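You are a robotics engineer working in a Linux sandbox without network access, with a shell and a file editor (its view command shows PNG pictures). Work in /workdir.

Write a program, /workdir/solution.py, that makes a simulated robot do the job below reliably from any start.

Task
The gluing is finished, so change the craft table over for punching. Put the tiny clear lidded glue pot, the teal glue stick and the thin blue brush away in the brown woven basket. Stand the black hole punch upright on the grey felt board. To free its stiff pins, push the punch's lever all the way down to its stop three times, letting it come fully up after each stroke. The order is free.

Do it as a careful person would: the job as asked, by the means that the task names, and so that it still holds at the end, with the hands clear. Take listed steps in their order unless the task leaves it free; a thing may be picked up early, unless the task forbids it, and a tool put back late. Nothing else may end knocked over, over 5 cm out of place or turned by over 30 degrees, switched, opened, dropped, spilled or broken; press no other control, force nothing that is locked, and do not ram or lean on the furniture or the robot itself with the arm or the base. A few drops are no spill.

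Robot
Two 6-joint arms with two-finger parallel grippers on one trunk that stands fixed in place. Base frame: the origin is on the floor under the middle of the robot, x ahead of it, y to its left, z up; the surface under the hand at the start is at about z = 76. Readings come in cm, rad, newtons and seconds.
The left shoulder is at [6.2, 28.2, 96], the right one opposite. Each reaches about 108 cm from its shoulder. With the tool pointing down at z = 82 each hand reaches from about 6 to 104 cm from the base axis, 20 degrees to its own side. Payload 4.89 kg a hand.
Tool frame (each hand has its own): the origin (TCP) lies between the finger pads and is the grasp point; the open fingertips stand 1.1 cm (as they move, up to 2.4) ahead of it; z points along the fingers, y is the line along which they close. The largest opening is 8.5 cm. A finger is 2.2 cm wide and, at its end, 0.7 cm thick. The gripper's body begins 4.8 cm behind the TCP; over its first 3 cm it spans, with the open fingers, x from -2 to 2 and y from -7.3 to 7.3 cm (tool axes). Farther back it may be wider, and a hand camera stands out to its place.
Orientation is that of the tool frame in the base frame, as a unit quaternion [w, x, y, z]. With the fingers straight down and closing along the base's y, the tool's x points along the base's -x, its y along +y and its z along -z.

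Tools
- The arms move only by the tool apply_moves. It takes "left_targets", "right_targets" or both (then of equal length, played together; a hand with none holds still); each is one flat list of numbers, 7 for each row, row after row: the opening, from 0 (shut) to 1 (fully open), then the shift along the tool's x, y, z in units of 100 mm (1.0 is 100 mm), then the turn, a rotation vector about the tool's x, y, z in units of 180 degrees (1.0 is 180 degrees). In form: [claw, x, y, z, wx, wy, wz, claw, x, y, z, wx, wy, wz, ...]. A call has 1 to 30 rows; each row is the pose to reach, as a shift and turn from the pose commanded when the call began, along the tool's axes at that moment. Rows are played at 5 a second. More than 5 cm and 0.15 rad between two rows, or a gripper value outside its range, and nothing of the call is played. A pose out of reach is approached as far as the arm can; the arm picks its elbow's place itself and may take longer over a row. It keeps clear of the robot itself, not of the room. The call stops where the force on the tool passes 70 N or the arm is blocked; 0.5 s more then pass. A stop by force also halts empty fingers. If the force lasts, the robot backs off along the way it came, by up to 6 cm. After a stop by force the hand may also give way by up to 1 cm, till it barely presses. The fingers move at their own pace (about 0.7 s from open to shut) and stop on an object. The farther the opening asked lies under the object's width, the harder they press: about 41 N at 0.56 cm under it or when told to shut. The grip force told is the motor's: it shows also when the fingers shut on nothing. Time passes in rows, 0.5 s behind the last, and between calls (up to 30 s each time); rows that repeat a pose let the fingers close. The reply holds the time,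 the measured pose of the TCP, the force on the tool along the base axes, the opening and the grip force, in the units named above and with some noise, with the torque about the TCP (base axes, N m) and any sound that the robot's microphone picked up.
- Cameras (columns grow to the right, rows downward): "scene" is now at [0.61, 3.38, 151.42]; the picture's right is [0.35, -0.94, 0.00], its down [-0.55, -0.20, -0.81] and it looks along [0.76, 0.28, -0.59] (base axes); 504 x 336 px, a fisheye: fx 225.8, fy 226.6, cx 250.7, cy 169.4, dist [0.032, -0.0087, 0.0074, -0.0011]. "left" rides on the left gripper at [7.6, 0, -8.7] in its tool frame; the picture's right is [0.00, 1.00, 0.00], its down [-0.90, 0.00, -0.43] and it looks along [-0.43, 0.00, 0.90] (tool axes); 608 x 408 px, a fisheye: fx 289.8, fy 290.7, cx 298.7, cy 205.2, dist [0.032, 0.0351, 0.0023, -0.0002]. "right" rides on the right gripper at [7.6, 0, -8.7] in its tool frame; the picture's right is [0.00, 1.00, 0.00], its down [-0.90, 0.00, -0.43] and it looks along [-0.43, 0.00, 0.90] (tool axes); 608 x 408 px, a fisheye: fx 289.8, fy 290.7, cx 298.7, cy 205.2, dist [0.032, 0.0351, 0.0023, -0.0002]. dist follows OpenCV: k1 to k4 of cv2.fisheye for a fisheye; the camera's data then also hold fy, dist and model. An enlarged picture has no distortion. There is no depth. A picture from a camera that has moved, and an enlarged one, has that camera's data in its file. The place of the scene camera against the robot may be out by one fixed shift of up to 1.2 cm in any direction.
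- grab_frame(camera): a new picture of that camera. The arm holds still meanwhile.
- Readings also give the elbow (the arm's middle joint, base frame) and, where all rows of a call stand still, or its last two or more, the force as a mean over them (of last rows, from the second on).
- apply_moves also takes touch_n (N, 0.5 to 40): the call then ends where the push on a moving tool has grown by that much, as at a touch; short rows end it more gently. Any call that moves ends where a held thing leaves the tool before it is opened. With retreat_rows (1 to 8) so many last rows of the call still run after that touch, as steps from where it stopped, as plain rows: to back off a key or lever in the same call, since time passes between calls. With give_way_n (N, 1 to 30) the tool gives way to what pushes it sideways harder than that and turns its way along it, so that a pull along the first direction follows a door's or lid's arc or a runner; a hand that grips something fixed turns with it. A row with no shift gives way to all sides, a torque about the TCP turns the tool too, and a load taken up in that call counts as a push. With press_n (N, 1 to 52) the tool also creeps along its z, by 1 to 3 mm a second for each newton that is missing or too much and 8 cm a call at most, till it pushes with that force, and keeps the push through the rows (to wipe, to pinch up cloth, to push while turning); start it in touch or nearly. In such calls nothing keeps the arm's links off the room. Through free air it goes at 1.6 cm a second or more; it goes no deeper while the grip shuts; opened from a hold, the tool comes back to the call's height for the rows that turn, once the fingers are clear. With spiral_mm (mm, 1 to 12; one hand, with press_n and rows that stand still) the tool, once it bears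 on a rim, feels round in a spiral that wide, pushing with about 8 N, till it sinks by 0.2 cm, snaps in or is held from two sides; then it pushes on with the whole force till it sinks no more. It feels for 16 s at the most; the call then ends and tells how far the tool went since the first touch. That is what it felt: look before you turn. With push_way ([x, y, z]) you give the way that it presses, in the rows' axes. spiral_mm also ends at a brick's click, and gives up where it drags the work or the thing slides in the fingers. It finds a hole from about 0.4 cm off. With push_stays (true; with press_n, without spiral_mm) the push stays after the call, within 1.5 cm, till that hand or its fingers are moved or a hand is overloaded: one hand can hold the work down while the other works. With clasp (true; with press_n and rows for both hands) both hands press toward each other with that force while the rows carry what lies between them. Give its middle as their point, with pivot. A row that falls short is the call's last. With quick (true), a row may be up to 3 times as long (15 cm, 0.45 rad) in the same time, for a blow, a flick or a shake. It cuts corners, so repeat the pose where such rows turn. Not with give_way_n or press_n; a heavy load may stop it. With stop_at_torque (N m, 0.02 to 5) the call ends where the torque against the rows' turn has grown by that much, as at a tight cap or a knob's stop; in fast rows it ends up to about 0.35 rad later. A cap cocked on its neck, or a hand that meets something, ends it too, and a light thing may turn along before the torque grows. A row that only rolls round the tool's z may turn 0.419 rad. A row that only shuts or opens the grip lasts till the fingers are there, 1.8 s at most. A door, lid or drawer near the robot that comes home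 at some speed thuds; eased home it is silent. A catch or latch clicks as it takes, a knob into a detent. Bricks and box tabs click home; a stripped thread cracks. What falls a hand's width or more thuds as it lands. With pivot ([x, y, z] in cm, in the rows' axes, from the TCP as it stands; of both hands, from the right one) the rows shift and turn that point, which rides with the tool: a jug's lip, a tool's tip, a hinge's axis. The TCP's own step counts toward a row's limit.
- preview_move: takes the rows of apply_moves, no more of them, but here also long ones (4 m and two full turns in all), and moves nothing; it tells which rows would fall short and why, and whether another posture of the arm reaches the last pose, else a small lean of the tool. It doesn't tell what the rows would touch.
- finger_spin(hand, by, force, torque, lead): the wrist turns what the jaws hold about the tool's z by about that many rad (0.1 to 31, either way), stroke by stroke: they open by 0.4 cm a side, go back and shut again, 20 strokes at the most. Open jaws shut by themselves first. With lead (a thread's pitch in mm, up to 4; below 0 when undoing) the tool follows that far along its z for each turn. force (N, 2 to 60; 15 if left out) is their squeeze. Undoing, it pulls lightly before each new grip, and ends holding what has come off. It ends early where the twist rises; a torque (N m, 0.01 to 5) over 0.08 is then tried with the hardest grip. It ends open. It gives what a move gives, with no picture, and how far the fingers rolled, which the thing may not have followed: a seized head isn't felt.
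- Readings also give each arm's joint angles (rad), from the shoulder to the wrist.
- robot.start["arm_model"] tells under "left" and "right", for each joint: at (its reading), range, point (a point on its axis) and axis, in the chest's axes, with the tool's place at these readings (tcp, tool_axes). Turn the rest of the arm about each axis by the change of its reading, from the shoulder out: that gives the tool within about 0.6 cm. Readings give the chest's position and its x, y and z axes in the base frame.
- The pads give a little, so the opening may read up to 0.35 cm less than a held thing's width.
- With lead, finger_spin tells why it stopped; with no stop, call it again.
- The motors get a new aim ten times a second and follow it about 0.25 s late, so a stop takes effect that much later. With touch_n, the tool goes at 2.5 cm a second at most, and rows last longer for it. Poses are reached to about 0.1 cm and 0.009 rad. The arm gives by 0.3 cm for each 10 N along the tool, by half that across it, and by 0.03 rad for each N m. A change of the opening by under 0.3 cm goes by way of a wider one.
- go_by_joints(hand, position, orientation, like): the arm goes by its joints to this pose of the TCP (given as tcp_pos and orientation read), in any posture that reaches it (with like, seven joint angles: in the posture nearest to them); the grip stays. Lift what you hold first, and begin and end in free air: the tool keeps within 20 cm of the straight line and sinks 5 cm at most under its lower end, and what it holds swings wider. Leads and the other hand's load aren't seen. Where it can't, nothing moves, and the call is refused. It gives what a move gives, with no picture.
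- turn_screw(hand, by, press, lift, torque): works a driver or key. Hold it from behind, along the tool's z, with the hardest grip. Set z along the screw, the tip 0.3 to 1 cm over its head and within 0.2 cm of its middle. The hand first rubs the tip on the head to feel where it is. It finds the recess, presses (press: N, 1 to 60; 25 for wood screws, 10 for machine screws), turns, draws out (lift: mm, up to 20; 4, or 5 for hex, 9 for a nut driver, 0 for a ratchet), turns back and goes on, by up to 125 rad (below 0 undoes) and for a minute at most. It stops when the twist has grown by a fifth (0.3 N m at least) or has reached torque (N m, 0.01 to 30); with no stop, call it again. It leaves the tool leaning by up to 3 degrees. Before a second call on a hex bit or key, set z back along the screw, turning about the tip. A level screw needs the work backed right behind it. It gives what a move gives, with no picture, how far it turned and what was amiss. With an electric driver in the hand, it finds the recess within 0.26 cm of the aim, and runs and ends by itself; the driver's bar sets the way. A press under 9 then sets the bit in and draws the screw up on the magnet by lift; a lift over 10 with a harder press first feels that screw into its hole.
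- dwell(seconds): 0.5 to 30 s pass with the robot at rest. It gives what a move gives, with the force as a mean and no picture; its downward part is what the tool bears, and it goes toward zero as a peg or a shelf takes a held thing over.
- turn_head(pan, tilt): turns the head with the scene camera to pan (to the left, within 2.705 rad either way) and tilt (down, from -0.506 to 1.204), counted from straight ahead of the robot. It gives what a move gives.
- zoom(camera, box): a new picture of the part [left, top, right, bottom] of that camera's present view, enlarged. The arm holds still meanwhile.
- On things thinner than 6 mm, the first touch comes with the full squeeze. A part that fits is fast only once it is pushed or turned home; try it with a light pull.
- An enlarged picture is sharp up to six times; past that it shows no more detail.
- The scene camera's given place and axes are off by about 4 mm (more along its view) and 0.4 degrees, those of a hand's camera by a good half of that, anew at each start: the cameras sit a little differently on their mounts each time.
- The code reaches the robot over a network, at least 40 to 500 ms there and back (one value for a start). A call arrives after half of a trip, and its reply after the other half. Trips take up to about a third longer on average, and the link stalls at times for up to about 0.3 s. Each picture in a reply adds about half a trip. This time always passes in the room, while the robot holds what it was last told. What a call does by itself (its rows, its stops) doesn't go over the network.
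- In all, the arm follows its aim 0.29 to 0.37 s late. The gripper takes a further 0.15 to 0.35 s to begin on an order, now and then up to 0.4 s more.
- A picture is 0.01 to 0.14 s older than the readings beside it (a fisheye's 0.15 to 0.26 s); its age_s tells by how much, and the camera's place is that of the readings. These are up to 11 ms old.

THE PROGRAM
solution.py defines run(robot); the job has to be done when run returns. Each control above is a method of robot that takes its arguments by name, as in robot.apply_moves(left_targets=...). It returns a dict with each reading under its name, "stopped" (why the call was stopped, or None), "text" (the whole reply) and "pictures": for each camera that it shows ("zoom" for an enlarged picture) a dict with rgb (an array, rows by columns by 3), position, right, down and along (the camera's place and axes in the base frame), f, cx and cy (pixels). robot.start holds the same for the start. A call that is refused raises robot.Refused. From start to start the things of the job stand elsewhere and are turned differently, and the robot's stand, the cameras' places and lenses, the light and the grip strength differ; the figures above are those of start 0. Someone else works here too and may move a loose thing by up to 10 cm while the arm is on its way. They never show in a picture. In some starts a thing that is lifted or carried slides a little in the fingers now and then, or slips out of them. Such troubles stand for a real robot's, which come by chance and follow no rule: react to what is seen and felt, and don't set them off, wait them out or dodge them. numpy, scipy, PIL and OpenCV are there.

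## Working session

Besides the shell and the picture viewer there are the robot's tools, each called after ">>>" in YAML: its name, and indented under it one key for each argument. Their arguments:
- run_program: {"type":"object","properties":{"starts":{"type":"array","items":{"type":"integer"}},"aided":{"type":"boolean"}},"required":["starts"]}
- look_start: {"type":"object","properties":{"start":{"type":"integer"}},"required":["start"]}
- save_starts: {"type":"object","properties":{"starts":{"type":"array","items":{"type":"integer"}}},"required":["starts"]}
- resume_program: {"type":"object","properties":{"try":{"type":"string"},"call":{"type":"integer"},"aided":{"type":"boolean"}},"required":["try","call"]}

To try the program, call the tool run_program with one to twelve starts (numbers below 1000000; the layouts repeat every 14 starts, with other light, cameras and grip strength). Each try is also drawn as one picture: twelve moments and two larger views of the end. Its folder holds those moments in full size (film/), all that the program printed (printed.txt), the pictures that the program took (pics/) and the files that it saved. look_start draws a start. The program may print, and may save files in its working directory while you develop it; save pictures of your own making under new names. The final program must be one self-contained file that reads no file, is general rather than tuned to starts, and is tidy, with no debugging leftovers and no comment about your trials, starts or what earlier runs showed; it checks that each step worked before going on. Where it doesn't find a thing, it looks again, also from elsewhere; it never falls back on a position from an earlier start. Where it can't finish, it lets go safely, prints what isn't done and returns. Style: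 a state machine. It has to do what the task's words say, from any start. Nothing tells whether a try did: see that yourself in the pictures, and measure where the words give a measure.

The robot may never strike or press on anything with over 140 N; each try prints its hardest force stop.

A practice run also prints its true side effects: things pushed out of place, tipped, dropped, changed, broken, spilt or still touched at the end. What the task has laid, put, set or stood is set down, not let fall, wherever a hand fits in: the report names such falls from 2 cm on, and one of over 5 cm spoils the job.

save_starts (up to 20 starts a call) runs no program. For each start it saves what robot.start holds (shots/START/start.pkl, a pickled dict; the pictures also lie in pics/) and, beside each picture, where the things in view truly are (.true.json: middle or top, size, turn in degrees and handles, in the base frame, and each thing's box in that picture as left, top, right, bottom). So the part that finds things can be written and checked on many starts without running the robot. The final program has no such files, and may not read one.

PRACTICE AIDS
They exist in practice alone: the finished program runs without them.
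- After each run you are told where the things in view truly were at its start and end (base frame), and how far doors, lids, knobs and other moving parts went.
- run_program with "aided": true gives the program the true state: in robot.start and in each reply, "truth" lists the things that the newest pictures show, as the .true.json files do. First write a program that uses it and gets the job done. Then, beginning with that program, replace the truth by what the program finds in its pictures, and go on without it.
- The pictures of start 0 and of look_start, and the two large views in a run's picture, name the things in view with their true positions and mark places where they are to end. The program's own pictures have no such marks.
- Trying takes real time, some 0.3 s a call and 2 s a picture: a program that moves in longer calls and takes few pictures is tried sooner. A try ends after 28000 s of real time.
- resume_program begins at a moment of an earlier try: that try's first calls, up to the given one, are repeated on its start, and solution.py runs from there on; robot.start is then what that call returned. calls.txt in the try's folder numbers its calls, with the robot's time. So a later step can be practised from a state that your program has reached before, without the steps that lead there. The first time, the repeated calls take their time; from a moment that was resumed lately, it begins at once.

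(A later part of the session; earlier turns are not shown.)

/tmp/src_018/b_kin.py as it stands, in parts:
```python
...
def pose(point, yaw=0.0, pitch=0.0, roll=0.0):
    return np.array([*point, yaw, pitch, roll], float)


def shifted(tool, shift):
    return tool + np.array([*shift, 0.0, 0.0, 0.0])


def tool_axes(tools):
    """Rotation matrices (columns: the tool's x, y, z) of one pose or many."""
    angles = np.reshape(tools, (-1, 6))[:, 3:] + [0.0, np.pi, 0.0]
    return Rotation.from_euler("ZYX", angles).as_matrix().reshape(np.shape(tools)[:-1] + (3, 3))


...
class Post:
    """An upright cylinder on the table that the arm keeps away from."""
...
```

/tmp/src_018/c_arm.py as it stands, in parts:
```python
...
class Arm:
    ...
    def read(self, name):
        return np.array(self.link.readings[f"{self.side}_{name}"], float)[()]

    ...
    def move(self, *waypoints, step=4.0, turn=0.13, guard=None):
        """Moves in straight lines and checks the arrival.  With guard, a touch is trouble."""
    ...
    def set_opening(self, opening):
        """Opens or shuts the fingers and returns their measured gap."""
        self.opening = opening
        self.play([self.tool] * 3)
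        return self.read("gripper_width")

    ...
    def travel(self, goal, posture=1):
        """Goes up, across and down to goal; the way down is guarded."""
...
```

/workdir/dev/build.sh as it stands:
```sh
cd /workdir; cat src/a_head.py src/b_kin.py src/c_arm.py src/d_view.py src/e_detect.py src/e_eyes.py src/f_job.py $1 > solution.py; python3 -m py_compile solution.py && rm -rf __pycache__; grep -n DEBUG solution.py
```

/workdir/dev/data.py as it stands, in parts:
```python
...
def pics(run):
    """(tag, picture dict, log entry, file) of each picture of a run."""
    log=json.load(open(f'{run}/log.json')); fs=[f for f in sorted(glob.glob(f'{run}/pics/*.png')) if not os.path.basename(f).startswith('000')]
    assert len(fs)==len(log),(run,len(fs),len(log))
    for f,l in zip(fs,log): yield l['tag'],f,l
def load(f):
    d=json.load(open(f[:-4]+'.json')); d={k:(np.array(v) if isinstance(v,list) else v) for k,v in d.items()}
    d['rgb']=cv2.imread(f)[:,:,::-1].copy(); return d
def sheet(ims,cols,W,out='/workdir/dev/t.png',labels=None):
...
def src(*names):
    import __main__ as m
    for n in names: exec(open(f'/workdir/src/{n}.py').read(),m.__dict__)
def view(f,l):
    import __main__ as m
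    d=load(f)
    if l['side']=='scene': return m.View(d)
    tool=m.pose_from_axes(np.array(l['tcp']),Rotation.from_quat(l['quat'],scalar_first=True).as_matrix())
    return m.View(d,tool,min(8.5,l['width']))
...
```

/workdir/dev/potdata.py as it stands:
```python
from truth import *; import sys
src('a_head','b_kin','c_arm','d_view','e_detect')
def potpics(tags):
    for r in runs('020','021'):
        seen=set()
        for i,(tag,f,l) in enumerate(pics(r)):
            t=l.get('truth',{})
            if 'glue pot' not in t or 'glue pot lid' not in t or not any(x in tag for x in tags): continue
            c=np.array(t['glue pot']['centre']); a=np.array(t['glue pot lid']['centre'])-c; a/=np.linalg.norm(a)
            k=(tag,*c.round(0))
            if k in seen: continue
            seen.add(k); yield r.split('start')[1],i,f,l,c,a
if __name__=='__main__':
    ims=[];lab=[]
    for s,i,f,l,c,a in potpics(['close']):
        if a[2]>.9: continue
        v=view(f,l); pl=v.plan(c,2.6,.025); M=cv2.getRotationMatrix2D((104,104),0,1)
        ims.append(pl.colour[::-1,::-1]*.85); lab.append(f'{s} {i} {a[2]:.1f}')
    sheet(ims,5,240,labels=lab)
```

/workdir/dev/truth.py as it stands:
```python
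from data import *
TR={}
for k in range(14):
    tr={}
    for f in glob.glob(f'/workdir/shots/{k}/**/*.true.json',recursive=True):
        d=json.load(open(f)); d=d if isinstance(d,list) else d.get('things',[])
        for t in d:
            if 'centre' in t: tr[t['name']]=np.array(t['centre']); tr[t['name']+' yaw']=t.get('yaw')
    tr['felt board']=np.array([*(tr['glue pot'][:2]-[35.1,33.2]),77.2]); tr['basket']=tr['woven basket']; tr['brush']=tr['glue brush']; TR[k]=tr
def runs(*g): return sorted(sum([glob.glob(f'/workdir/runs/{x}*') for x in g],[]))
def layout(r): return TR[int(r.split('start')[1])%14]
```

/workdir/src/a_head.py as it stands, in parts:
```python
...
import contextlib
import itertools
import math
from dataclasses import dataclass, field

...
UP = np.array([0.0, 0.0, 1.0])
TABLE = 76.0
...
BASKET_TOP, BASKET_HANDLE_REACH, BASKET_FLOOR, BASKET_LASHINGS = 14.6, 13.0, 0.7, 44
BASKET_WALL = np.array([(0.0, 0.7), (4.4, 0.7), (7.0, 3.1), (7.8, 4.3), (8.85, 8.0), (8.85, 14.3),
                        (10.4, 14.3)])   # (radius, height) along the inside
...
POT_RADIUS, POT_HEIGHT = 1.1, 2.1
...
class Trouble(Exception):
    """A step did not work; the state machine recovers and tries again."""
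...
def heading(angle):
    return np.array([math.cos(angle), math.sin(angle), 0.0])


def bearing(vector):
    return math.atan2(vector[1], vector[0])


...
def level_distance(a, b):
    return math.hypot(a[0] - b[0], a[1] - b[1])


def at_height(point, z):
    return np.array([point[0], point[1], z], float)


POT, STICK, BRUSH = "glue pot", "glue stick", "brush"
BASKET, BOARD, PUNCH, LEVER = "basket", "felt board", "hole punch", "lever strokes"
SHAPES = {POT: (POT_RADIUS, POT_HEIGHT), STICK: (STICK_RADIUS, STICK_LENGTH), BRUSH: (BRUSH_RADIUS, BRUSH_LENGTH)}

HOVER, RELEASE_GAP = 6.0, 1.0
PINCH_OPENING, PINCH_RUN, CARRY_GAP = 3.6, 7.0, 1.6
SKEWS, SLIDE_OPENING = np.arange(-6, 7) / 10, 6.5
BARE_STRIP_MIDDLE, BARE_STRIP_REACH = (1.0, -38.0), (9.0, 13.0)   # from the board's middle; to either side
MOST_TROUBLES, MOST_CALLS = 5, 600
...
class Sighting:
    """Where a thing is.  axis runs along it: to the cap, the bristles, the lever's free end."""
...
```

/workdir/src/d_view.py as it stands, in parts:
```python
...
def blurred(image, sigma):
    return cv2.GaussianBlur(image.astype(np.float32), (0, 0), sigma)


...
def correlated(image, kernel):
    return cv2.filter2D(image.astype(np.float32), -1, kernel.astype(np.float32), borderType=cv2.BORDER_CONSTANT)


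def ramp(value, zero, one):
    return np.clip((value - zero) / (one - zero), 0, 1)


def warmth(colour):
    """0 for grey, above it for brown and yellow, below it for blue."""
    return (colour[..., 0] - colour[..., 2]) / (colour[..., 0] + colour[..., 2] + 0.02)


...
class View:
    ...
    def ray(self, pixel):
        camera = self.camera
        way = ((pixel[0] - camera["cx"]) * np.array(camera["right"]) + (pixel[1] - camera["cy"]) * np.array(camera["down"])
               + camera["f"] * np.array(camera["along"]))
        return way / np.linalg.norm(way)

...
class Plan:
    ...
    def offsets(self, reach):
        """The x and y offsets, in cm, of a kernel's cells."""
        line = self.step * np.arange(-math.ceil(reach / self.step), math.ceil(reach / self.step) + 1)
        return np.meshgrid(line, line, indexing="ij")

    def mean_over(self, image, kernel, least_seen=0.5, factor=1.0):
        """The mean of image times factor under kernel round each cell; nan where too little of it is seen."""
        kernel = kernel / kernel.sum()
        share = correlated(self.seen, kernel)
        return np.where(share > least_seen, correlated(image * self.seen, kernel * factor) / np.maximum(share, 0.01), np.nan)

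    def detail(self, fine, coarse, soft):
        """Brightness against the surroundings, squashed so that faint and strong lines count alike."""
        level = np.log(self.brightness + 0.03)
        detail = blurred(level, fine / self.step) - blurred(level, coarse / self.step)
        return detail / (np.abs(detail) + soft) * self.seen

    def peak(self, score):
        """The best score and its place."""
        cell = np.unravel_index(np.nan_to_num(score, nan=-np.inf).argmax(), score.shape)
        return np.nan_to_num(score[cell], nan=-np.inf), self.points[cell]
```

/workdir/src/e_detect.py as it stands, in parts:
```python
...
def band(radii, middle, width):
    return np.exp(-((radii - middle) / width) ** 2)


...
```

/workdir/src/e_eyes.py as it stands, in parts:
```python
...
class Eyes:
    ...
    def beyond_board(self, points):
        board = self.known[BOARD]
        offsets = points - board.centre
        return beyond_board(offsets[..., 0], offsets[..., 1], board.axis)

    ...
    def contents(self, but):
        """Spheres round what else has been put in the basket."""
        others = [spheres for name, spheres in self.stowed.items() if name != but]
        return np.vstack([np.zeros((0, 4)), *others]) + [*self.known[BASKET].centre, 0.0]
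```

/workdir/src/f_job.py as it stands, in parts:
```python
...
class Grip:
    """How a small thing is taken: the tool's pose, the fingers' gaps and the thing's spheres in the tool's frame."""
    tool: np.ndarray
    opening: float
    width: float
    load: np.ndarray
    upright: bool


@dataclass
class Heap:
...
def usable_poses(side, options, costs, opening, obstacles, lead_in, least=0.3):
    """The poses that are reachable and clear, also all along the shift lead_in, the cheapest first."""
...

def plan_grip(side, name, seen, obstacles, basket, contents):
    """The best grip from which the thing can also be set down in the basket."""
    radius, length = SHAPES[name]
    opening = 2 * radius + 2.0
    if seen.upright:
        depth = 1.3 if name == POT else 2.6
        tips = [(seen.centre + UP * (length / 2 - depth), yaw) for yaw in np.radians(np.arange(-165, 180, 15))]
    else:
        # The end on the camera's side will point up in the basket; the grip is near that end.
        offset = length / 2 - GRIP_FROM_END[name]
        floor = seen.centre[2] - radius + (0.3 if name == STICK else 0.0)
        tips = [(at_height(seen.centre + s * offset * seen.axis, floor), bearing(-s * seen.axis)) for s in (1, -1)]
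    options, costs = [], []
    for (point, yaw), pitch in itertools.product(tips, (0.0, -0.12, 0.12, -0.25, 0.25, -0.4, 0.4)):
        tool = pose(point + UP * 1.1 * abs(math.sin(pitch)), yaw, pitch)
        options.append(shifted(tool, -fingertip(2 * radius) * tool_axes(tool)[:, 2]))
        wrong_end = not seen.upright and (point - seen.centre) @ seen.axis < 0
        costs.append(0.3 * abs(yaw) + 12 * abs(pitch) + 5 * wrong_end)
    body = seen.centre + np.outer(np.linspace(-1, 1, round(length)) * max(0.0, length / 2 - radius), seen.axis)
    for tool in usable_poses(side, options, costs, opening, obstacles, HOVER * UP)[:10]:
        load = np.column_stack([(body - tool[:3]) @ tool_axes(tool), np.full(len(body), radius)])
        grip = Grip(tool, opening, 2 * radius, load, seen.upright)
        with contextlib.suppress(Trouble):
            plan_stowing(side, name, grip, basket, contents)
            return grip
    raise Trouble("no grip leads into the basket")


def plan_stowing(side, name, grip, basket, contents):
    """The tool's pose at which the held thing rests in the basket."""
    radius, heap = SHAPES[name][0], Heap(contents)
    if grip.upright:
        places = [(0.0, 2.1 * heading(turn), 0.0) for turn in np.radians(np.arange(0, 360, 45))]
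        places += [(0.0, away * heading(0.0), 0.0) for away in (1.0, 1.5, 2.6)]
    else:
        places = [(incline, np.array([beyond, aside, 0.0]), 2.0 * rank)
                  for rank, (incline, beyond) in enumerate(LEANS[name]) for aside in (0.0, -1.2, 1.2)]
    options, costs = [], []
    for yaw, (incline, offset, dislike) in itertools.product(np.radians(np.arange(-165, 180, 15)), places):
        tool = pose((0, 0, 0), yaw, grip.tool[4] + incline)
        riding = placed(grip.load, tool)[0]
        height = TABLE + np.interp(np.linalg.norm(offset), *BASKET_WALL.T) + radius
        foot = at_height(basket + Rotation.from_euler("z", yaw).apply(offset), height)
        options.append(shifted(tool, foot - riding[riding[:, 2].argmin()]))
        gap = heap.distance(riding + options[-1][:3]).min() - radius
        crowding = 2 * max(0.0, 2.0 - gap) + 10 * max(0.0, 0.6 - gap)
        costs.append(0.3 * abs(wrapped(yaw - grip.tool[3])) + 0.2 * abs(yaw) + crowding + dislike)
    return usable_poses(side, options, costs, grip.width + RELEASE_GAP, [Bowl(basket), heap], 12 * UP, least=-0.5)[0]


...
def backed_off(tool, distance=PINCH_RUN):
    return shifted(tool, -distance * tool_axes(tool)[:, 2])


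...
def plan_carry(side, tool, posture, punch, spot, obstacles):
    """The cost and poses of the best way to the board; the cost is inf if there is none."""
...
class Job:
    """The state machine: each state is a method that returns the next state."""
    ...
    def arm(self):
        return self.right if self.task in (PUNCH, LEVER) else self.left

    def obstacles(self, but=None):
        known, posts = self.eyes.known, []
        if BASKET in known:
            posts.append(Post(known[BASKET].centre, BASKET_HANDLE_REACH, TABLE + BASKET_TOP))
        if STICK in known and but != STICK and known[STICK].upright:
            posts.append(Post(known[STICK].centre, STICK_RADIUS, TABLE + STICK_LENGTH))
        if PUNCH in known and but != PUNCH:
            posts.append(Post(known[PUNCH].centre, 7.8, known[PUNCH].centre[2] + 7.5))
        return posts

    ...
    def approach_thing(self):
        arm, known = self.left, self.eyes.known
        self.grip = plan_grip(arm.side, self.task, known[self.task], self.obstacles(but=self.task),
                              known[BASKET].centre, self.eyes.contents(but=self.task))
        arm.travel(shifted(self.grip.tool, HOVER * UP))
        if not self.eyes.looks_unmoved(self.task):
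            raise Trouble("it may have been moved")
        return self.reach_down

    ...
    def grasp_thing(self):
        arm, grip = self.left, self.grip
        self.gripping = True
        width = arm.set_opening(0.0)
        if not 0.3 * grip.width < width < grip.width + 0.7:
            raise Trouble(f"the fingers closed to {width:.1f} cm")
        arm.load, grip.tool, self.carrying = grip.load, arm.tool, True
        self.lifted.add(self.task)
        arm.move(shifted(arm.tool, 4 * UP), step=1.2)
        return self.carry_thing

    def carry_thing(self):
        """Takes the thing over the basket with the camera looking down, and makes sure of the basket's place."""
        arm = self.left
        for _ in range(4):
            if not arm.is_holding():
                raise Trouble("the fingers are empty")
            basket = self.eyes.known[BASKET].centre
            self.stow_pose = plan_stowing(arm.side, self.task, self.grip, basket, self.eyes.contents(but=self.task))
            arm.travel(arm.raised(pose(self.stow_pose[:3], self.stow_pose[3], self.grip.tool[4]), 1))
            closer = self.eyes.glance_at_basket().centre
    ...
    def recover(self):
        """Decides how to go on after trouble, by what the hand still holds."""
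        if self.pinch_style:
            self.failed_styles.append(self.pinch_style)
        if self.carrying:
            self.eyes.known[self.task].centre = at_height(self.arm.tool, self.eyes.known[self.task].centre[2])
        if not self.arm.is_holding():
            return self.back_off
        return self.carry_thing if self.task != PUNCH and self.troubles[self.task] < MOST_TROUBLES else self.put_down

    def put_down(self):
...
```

View /workdir/dev/t.png

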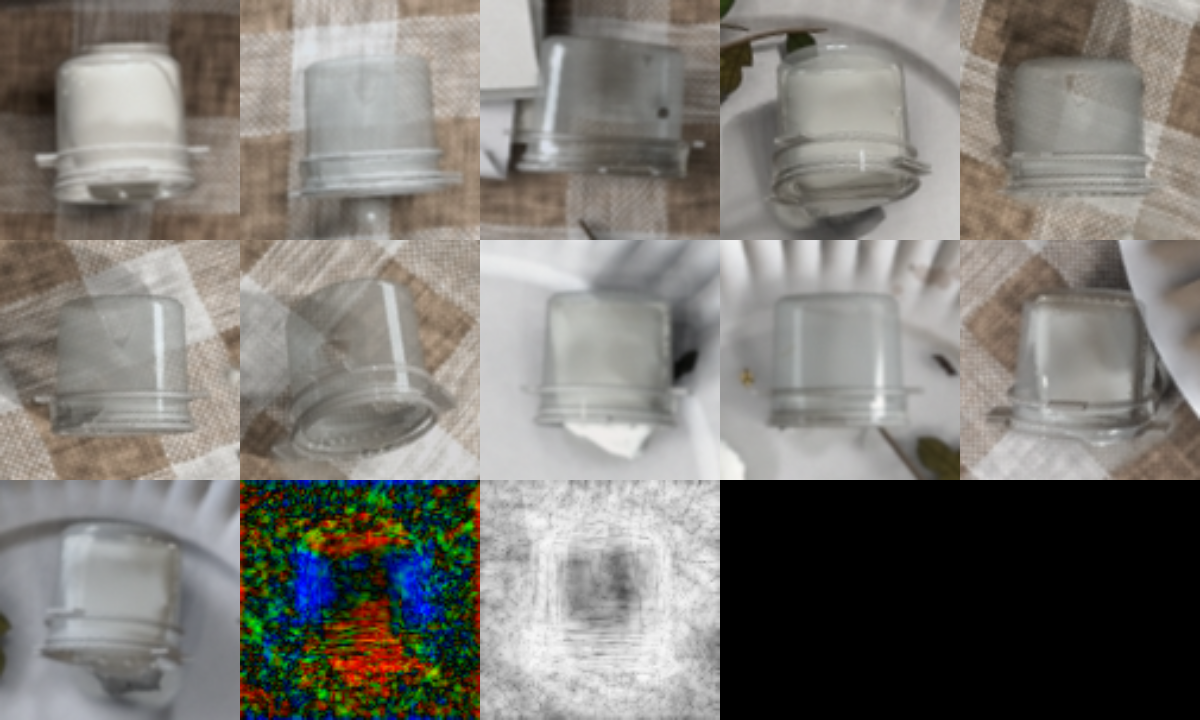

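```bash
cd /workdir/dev; cat > lp.py <<'E'
exec(open('potdata.py').read().split("if __name__")[0]); import time,itertools,pickle
def features(view, near, half_span, soft, sigma):
    plan = view.plan(near + 1.3 * UP, half_span, 0.06)
    slope_x, slope_y = np.gradient(blurred(np.log(plan.brightness + 0.03), sigma), plan.step)
    edges = (slope_x + 1j * slope_y) ** 2 / (slope_x ** 2 + slope_y ** 2 + soft) * plan.seen
    x, y = plan.offsets(1.8)
    fine=np.abs(plan.detail(0.02,0.08,0.02)); grey=ramp(np.abs(warmth(blurred(plan.colour,2))),0.04,0.16)
    F=[]
    def mean(im,k): return correlated(im,k/k.sum())[::2,::2]
    for angle in np.radians(np.arange(0, 360, 15)):
        along, aside = x * math.cos(angle) + y * math.sin(angle), y * math.cos(angle) - x * math.sin(angle)
        crosswise = (edges * np.exp(-2j * angle)).real
        collar=mean(crosswise,(np.abs(along-0.85)<0.45)&(np.abs(aside)<0.7))
        bottom=mean(crosswise,band(along,-1.05,0.2)*(np.abs(aside)<0.7))
        sides=[mean(-crosswise,band(aside,s*0.95,0.22)*(np.abs(along+0.25)<0.55)) for s in (1,-1)]
        inner=(np.abs(along+0.25)<0.55)&(np.abs(aside)<0.55); body=(np.abs(along)<1.0)&(np.abs(aside)<0.95)
        parts=np.array([collar,bottom,*sides])
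        F.append([parts.mean(0),parts.min(0),collar,mean(fine,inner),mean(grey,body),mean(fine,(np.abs(along-0.85)<0.35)&(np.abs(aside)<0.9))])
    return np.array(F),plan.points[::2,::2]
D=[(s,i,view(f,l),c,a) for s,i,f,l,c,a in potpics(['close','find_thing']) if abs(a[2])<.5 and np.linalg.norm(load(f)['position']-c)<32]
for soft,sigma in ((.02,1.),(.2,1.),(.2,1.8),(1.,1.)):
    A=[]
    for s,i,v,c,a in D:
        F,pts=features(v,at_height(c,76),10.,soft,sigma); d=np.linalg.norm(pts[...,:2]-c[:2],axis=-1); A.append((F,d))
    res=[]
    for w in itertools.product([1],[0,1],[0,.5],[0,-.5,-1],[0,-.5,-1],[0,.5]):
        m=[]
        for F,d in A:
            sc=np.tensordot(F,np.array(w,np.float32),(1,0)).max(0); m.append((sc[d<.5].max(),sc[d>1.5].max()))
        m=np.array(m); res.append((np.sort((m[:,0]-m[:,1])/m[:,0].mean())[:5].mean(),w,m))
    res.sort(key=lambda r:-r[0]); print(soft,sigma)
    for r in res[:2]: print('  ',round(r[0],2),r[1],'\n     ',r[2][:,0],'\n     ',r[2][:,1])
E
python3 lp.py
```

```text
0.02 1.0
   -0.12 (1, 0, 0, 0, -0.5, 0.5) 
      [0.95 0.72 0.65 0.8  0.85 0.61 0.65 0.73 0.67 0.93 0.77] 
      [0.63 0.7  0.76 0.78 0.71 0.69 0.89 0.69 0.71 0.72 0.76]
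   -0.13 (1, 0, 0, 0, -1, 0.5) 
      [0.95 0.72 0.64 0.79 0.85 0.61 0.63 0.73 0.67 0.92 0.77] 
      [0.63 0.68 0.76 0.77 0.71 0.69 0.88 0.69 0.71 0.71 0.75]
0.2 1.0
   -0.15 (1, 1, 0, -0.5, -1, 0.5) 
      [1.15 0.66 0.55 0.81 0.71 0.48 0.53 0.69 0.56 1.1  0.83] 
      [0.45 0.62 0.69 0.57 0.47 0.51 0.82 0.53 0.68 0.68 0.73]
   -0.15 (1, 1, 0, 0, -1, 0.5) 
      [1.27 0.78 0.74 0.94 0.86 0.64 0.75 0.81 0.69 1.23 0.96] 
      [0.69 0.85 0.88 0.85 0.72 0.75 0.99 0.76 0.78 0.91 0.94]
0.2 1.8
   -0.27 (1, 0, 0, 0, -1, 0.5) 
      [0.88 0.55 0.54 0.63 0.67 0.43 0.52 0.58 0.44 0.77 0.65] 
      [0.6  0.61 0.65 0.72 0.58 0.61 0.8  0.61 0.58 0.65 0.65]
   -0.3 (1, 0, 0, 0, -0.5, 0.5) 
      [0.88 0.55 0.55 0.64 0.67 0.44 0.53 0.58 0.44 0.77 0.65] 
      [0.61 0.63 0.67 0.72 0.66 0.68 0.8  0.66 0.64 0.67 0.67]
1.0 1.0
   0.67 (1, 0, 0, -1, 0, 0) 
      [ 0.27 -0.1  -0.14 -0.06 -0.03 -0.19 -0.23  0.02 -0.08  0.09 -0.02] 
      [0.07 0.15 0.14 0.07 0.07 0.11 0.22 0.12 0.12 0.17 0.04]
   0.37 (1, 0, 0, -1, -0.5, 0) 
      [ 0.26 -0.1  -0.16 -0.06 -0.04 -0.2  -0.24  0.02 -0.08  0.09 -0.02] 
      [0.06 0.14 0.14 0.06 0.04 0.11 0.22 0.12 0.12 0.14 0.03]
```

```bash
cd /workdir/dev; cat > cd1.py <<'E'
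exec(open('potdata.py').read().split("if __name__")[0]); import time
def pairs():
    for r in runs('020_start6','021'):
        P=list(pics(r)); first={}; seen=set()
        for i,(tag,f,l) in enumerate(P):
            eye=load(f)['position'] if False else np.array(json.load(open(f[:-4]+'.json'))['position'])
            if eye[2]<120: continue
            k=tuple(np.round(np.array(l['tcp'])/2))
            k=next((q for q in first if np.abs(np.array(q)-k).max()<=1),k)
            t=l.get('truth',{})
            if k not in first: first[k]=(f,l); continue
            if 'glue pot lid' not in t: continue
            c=np.array(t['glue pot']['centre']); a=np.array(t['glue pot lid']['centre'])-c; a/=np.linalg.norm(a)
            if a[2]>.9 or (k,*c.round(0)) in seen: continue
            seen.add((k,*c.round(0)))
            yield r.split('start')[1],i,view(*first[k]),view(f,l),c,a,layout(r)['glue pot']
if __name__=='__main__':
    ims=[];lab=[]
    for s,i,b,v,c,a,home in pairs():
        p,q=b.plan(c,5,.1),v.plan(c,5,.1)
        if q.seen.mean()<.5: continue
        d=np.abs(q.detail(.1,.4,.05)-p.detail(.1,.4,.05))
        ims+= [q.colour*.85,p.colour*.85,0.5+(q.colour-p.colour)*1.5,blurred(d,2)*1.5]; lab+=[f'{s} {i}','','','']
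    sheet(ims,8,150,labels=lab)
E
python3 cd1.py
```

```text
(no output)
```

View /workdir/dev/t.png

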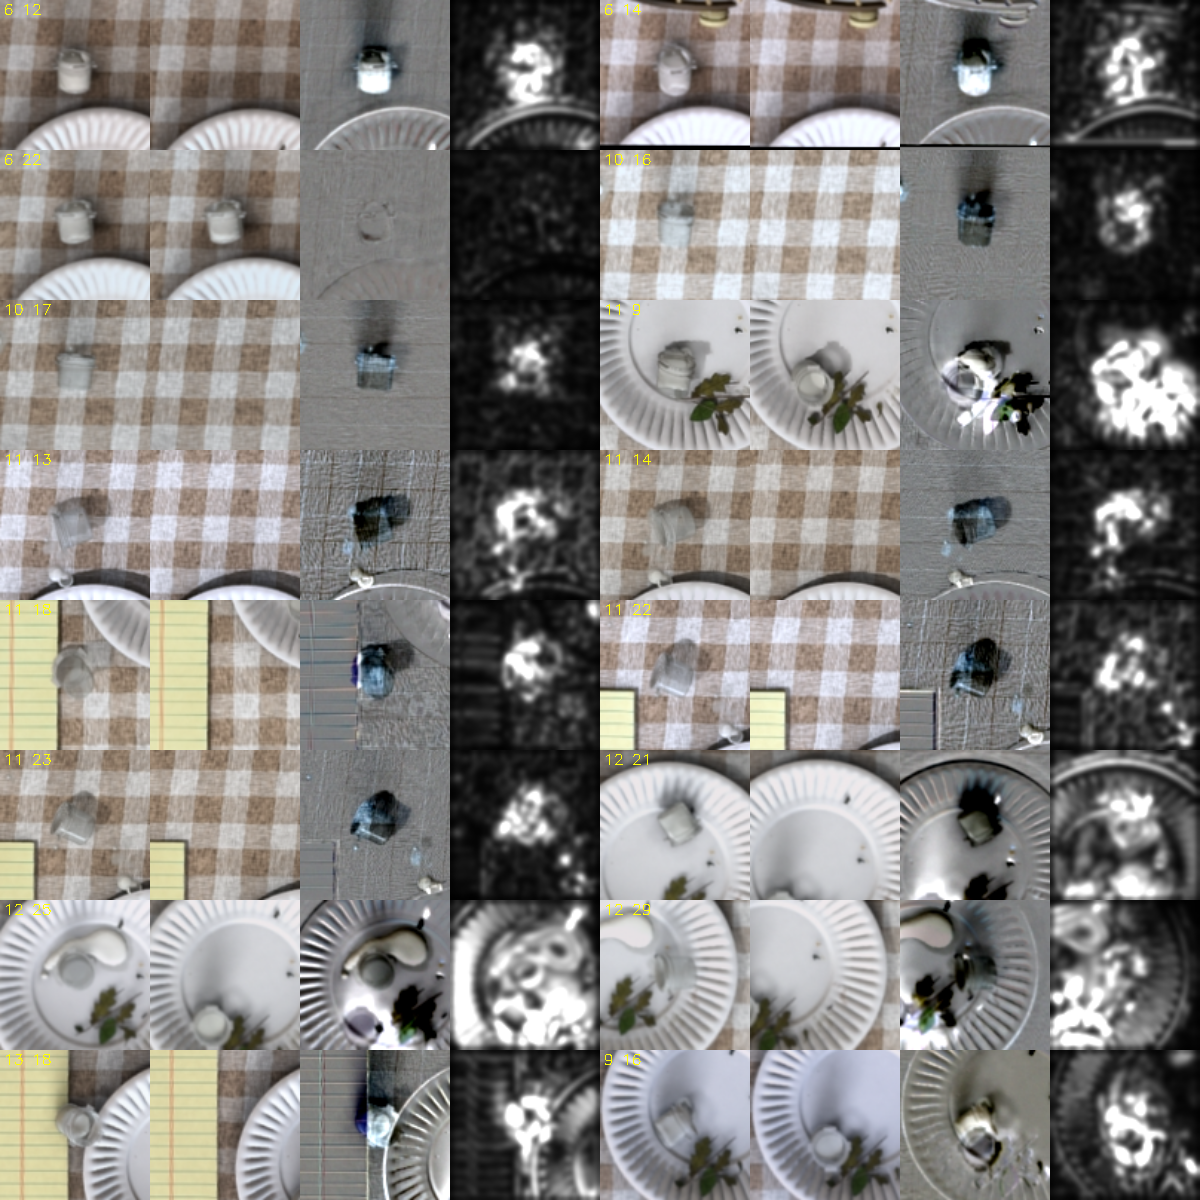

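```bash
cd /workdir/dev; cat > cd2.py <<'E'
exec(open('cd1.py').read().split("if __name__=='__main__':\n    ims=[];lab=[]\n    for s,i,b")[0])
def change(before, after, near, half_span):
    old, new = (view.plan(near + POT_RADIUS * UP, half_span, 0.12) for view in (before, after))
    differs = np.abs(new.detail(0.12, 0.4, 0.05) - old.detail(0.12, 0.4, 0.05))
    radii = np.hypot(*new.offsets(3.5))
    return new, np.nan_to_num(new.mean_over(differs, radii < 1.2, 0.9) - K*new.mean_over(differs, radii > 2.2, 0.3))
def template(view,near,half_span):
    plan = view.plan(near + POT_RADIUS * UP, half_span, 0.06)
    slope_x, slope_y = np.gradient(blurred(np.log(plan.brightness + 0.03), 1.0), plan.step)
    edges = (slope_x + 1j * slope_y) ** 2 / (slope_x ** 2 + slope_y ** 2 + 0.02) * plan.seen
    x, y = plan.offsets(1.8); S=[]
    for angle in np.radians(np.arange(0, 90, 10)):
        along, aside = np.abs(x * math.cos(angle) + y * math.sin(angle)), np.abs(y * math.cos(angle) - x * math.sin(angle))
        frame = band(along, 0.98, 0.25) * (aside < 0.7) - band(aside, 0.98, 0.25) * (along < 0.7)
        S.append(correlated((edges * np.exp(-2j * angle)).real, frame / np.abs(frame).sum()))
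    return plan,np.array(S)
C={}
for s,i,f,l,c,a in potpics(['close','find_thing']):
    if a[2]<.9 and np.linalg.norm(load(f)['position']-c)<32: C[(s,*c.round(0))]=view(f,l)
done=set()
for s,i,b,v,c,a,home in pairs():
    k=(s,*c.round(0))
    if k not in C or (s,i)==('6',22): continue
    d=v.ray(np.array(v.free.shape[::-1])/2); mid=v.eye+d*(76-v.eye[2])/d[2]
    out=f'{s} {i} {a[2]:.1f} home {level_distance(home,c):.0f}'
    pl,S=template(C[k],at_height(c,76),8.)
    for K in (0.5,1.):
        p,ch=change(b,v,mid,28.); q,pt=p.peak(ch); ch2=ch*(np.linalg.norm(p.points[...,:2]-home[:2],axis=-1)>2); q2,pt2=p.peak(ch2)
        out+=f' | top {q:.2f} d {level_distance(pt,c):.1f} noghost {q2:.2f} {level_distance(pt2,c):.1f};'
        p,ch=change(b,v,at_height(c,76),12.); idx=((pl.points[...,:2]-p.points[0,0,:2])/p.step); cm=ndimage.map_coordinates(ch,np.moveaxis(idx,-1,0),order=1)
        for w in (.5,1):
            T=S+w*cm; j=np.unravel_index(T.argmax(),T.shape); out+=f' {level_distance(pl.points[j[1:]],c):.1f}/{(j[0]*10-math.degrees(bearing(a))+45)%90-45:.0f}'
    print(out)
E
python3 cd2.py
```

```text
6 12 0.2 home 13 | top 0.66 d 11.5 noghost 0.65 11.8; 0.1/0 0.1/0 | top 0.52 d 0.9 noghost 0.52 0.9; 0.1/0 0.1/0
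6 14 0.2 home 13 | top 0.51 d 1.3 noghost 0.51 1.3; 0.1/0 0.1/0 | top 0.42 d 0.1 noghost 0.42 0.1; 0.1/0 0.1/0
10 16 0.1 home 21 | top 0.59 d 6.5 noghost 0.59 6.5; 8.4/5 6.5/-45 | top 0.57 d 6.5 noghost 0.57 6.5; 8.4/5 6.5/-45
10 17 0.1 home 21 | top 0.62 d 6.6 noghost 0.62 6.6; 8.4/5 6.6/-45 | top 0.59 d 6.6 noghost 0.59 6.6; 8.4/5 6.6/-45
11 9 0.1 home 1 | top 0.75 d 3.1 noghost 0.75 3.1; 0.2/10 2.8/-40 | top 0.59 d 3.1 noghost 0.59 3.1; 0.2/10 2.9/-40
11 13 0.1 home 14 | top 0.50 d 1.3 noghost 0.50 1.3; 0.1/-5 0.2/5 | top 0.43 d 1.3 noghost 0.43 1.3; 0.1/-5 0.2/5
11 14 0.1 home 14 | top 0.79 d 15.2 noghost 0.79 15.2; 0.1/5 0.2/5 | top 0.59 d 15.2 noghost 0.59 15.2; 0.1/5 0.2/5
11 18 -1.0 home 7 | top 0.80 d 8.4 noghost 0.80 8.4; 9.0/-3 9.0/-3 | top 0.61 d 8.2 noghost 0.61 8.2; 9.0/-3 8.9/-13
11 22 0.2 home 15 | top 0.43 d 0.7 noghost 0.43 0.7; 6.3/27 0.2/7 | top 0.36 d 0.7 noghost 0.36 0.7; 6.3/27 0.2/7
11 23 0.2 home 15 | top 0.81 d 16.6 noghost 0.81 16.6; 6.3/27 1.0/37 | top 0.62 d 16.7 noghost 0.62 16.7; 6.3/27 1.0/37
12 21 0.2 home 7 | top 0.72 d 6.0 noghost 0.72 6.0; 0.1/-4 4.8/-24 | top 0.54 d 4.9 noghost 0.54 4.9; 0.1/-4 4.8/-24
12 25 -1.0 home 4 | top 0.69 d 3.6 noghost 0.69 3.6; 6.6/-20 4.5/20 | top 0.45 d 3.6 noghost 0.45 3.6; 6.6/-20 6.6/-20
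12 29 0.2 home 7 | top 0.71 d 5.7 noghost 0.71 5.7; 7.6/-20 7.6/-20 | top 0.51 d 5.7 noghost 0.51 5.7; 7.6/-20 7.6/-20
13 18 0.9 home 8 | top 0.60 d 0.6 noghost 0.60 0.6; 0.2/40 0.1/40 | top 0.52 d 0.6 noghost 0.52 0.6; 0.2/40 0.1/-40
9 16 0.2 home 1 | top 0.59 d 0.7 noghost 0.57 1.0; 0.2/-8 0.2/-8 | top 0.49 d 0.7 noghost 0.47 1.0; 0.2/-8 0.2/-8
```

```bash
cd /workdir/dev; cat > room.py <<'E'
from data import *; src('a_head','b_kin','c_arm','d_view','e_detect','e_eyes','f_job'); import sys
rng=np.random.default_rng(0); R=float(sys.argv[1]) if len(sys.argv)>1 else 13
for name,up in ((POT,1),(STICK,1),(STICK,0),(BRUSH,0)):
    out=f'{name} {up}:'
    for d in (9,11,12.5,14,16,18):
        ok=0;n=0
        while n<10:
            b=np.array([rng.uniform(43,63),rng.uniform(21,40),76]); p=b+d*heading(rng.uniform(-2,.6)); r,L=SHAPES[name]
            s=Sighting(p+UP*(L/2 if up else r),UP if up else heading(rng.uniform(-3.14,3.14)))
            if not up and min(level_distance(p+t*L/2*s.axis,b) for t in np.linspace(-1,1,9))<6.5:
                if d<10 and rng.random()<.01: n=99
                continue
            n+=1
            try: plan_grip('left',name,s,[Post(b,R,TABLE+BASKET_TOP)],b,np.zeros((0,4))); ok+=1
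            except Trouble: pass
        out+=f' {d}:{ok}'
    print(out,flush=True)
E
python3 room.py 13 & python3 room.py 10.6 > /tmp/o; wait; cat /tmp/o
```

```text
glue pot 1: 9:0 11:0 12.5:0 14:0 16:0 18:10
glue stick 1: 9:0 11:0 12.5:0 14:7 16:10 18:10
glue stick 0: 9:0 11:0 12.5:4 14:3 16:7 18:8
brush 0: 9:0 11:0 12.5:4 14:9 16:4 18:9
glue pot 1: 9:0 11:0 12.5:0 14:5 16:10 18:10
glue stick 1: 9:0 11:0 12.5:10 14:10 16:10 18:10
glue stick 0: 9:0 11:3 12.5:9 14:5 16:9 18:9
brush 0: 9:0 11:7 12.5:7 14:9 16:7 18:10
```

```bash
cd /workdir; python3 - <<'E'
p='src/f_job.py'; s=open(p).read()
s=s.replace('''    upright: bool

''','''    upright: bool
    fits_basket: bool = True

''',1)
s=s.replace('''    """The best grip from which the thing can also be set down in the basket."""''','''    """The best grip; if there is one, a grip from which the thing can also be set down in the basket."""''')
s=s.replace("itertools.product(tips, (0.0, -0.12, 0.12, -0.25, 0.25, -0.4, 0.4))","itertools.product(tips, GRIP_PITCHES)")
old=s[s.index('    for tool in usable_poses(side, options, costs, opening, obstacles, HOVER * UP)[:10]:'):s.index('def plan_stowing')]
new='''    grips = [Grip(tool, opening, 2 * radius, np.column_stack([(body - tool[:3]) @ tool_axes(tool), np.full(len(body), radius)]),
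                  seen.upright) for tool in usable_poses(side, options, costs, opening, obstacles, HOVER * UP)[:10]]
    for grip in grips:
        with contextlib.suppress(Trouble):
            plan_stowing(side, name, grip, basket, contents)
            return grip
    return replace(grips[0], fits_basket=False)


'''
s=s.replace(old,new)
old=s[s.index('    def obstacles(self, but=None):'):s.index('        if STICK in known and but')]
new='''    def obstacles(self, but=None, basket_reach=BASKET_HANDLE_REACH):
        known, posts = self.eyes.known, []
        if BASKET in known:
            posts.append(Post(known[BASKET].centre, basket_reach, TABLE + BASKET_TOP))
'''
s=s.replace(old,new)
old=s[s.index('        self.grip = plan_grip(arm.side, self.task, known[self.task]'):s.index('        arm.travel(shifted(self.grip.tool, HOVER * UP))')]
new='''        plan = functools.partial(plan_grip, arm.side, self.task, known[self.task], known[BASKET].centre,
                                 self.eyes.contents(but=self.task))
        try:
            self.grip = plan(self.obstacles(but=self.task))
        except Trouble:          # the basket's handle stands out on one side only
            self.grip = plan(self.obstacles(but=self.task, basket_reach=BASKET_WALL[-1, 0]))
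'''
s=s.replace(old,new)
s=s.replace("def plan_grip(side, name, seen, obstacles, basket, contents):","def plan_grip(side, name, seen, basket, contents, obstacles):")
s=s.replace('''        arm.move(shifted(arm.tool, 4 * UP), step=1.2)
        return self.carry_thing
''','''        arm.move(shifted(arm.tool, 4 * UP), step=1.2)
        return self.carry_thing if grip.fits_basket else self.move_thing_aside

    def move_thing_aside(self):
        """Sets a thing that lay too near the basket down farther out, where a better grip can be had."""
        known = self.eyes.known
        away = 8.0 * heading(bearing(known[self.task].centre - known[BASKET].centre))
        self.grip.tool = shifted(self.grip.tool, away)
        known[self.task].centre = known[self.task].centre + away
        self.arm.move(shifted(self.arm.tool, away), step=1.0, guard=3.0)
        return self.put_down
''')
open(p,'w').write(s)
p='src/a_head.py'; s=open(p).read()
s=s.replace("import itertools\n","import functools\nimport itertools\n").replace("import dataclass, field","import dataclass, field, replace")
s=s.replace("HOVER, RELEASE_GAP = 6.0, 1.0\n","HOVER, RELEASE_GAP = 6.0, 1.0\nGRIP_PITCHES = (0.0, -0.12, 0.12, -0.25, 0.25, -0.4, 0.4, -0.6, 0.6, -0.8, 0.8)\n")
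open(p,'w').write(s)
E
cd dev; sed -i "s/try: plan_grip.*/try: g=plan_grip('left',name,s,b,np.zeros((0,4)),[Post(b,R,TABLE+BASKET_TOP)]); ok+=1+.01*(not g.fits_basket)/; s/{d}:{ok}/{d}:{ok:.2f}/" room.py; python3 room.py 13 & python3 room.py 10.4 > /tmp/o; wait; cat /tmp/o
```

```text
glue pot 1: 9:0.00 11:0.00 12.5:0.00 14:10.10 16:10.10 18:10.00
glue stick 1: 9:0.00 11:0.00 12.5:0.00 14:10.00 16:10.00 18:10.00
glue stick 0: 9:0.00 11:0.00 12.5:5.01 14:3.00 16:8.00 18:9.01
brush 0: 9:0.00 11:0.00 12.5:4.00 14:9.00 16:6.00 18:10.01
glue pot 1: 9:0.00 11:5.05 12.5:10.10 14:10.10 16:10.00 18:10.00
glue stick 1: 9:0.00 11:6.03 12.5:10.00 14:10.00 16:10.00 18:10.00
glue stick 0: 9:0.00 11:3.00 12.5:9.00 14:7.01 16:10.00 18:10.01
brush 0: 9:0.00 11:7.00 12.5:10.00 14:10.00 16:10.02 18:10.00
```

```bash
cd /workdir; python3 - <<'E'
p='src/f_job.py'; s=open(p).read()
s=s.replace('''        return self.carry_thing if self.task != PUNCH and self.troubles[self.task] < MOST_TROUBLES else self.put_down
''','''        # A second try with the same grip takes turns with a new grip.
        return self.carry_thing if self.task != PUNCH and self.troubles[self.task] % 2 else self.put_down
''')
open(p,'w').write(s)
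E
cat > dev/drop4.py <<'E'


# ---- drop test: next to the basket, and on the board's edge
_dropped=set(); _carry=Job.carry_thing
def carry_thing(self):
    if self.task in _dropped: return _carry(self)
    _dropped.add(self.task); arm=self.left
    rng=np.random.default_rng(int(self.link.readings['clock']*10))
    basket=self.eyes.known[BASKET].centre
    p=basket+rng.uniform(12.5,15)*heading(bearing(arm.tool[:3]-basket))
    arm.travel(pose(at_height(p,TABLE+{POT:14,STICK:19,BRUSH:17}[self.task]),*arm.tool[3:])); arm.load=None; arm.set_opening(3.6); arm.set_opening(0.)
    raise Trouble('dropped by the test')
Job.carry_thing=carry_thing
_cp=Job.carry_punch
def carry_punch(self):
    if PUNCH in _dropped: return _cp(self)
    _dropped.add(PUNCH); arm,known=self.right,self.eyes.known
    rng=np.random.default_rng(int(self.link.readings['clock']*10))
    _,way=plan_carry(arm.side,arm.tool,arm.posture,known[PUNCH],known[BOARD].centre,self.obstacles(but=PUNCH))
    cs=np.linspace(known[PUNCH].centre,known[BOARD].centre,len(way)); k=np.abs(self.eyes.beyond_board(cs)-rng.uniform(0,3.5)).argmin()
    print('drop at',self.eyes.beyond_board(cs)[k]); self.carrying=True
    arm.move(way[0],step=.8); arm.move(*way[1:k+1],step=2.1,turn=.1); arm.load=None; arm.set_opening(5.); arm.move(backed_off(arm.tool,4.),step=1.); arm.set_opening(0.)
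    raise Trouble('dropped by the test')
Job.carry_punch=carry_punch
_init=Job.__init__
def init(self,robot):
    _init(self,robot); self.link.calls_left=900; self.open_tasks.remove(LEVER)
Job.__init__=init
E
sh dev/build.sh "dev/harness.py dev/drop4.py"
```

```text
(no output)
```

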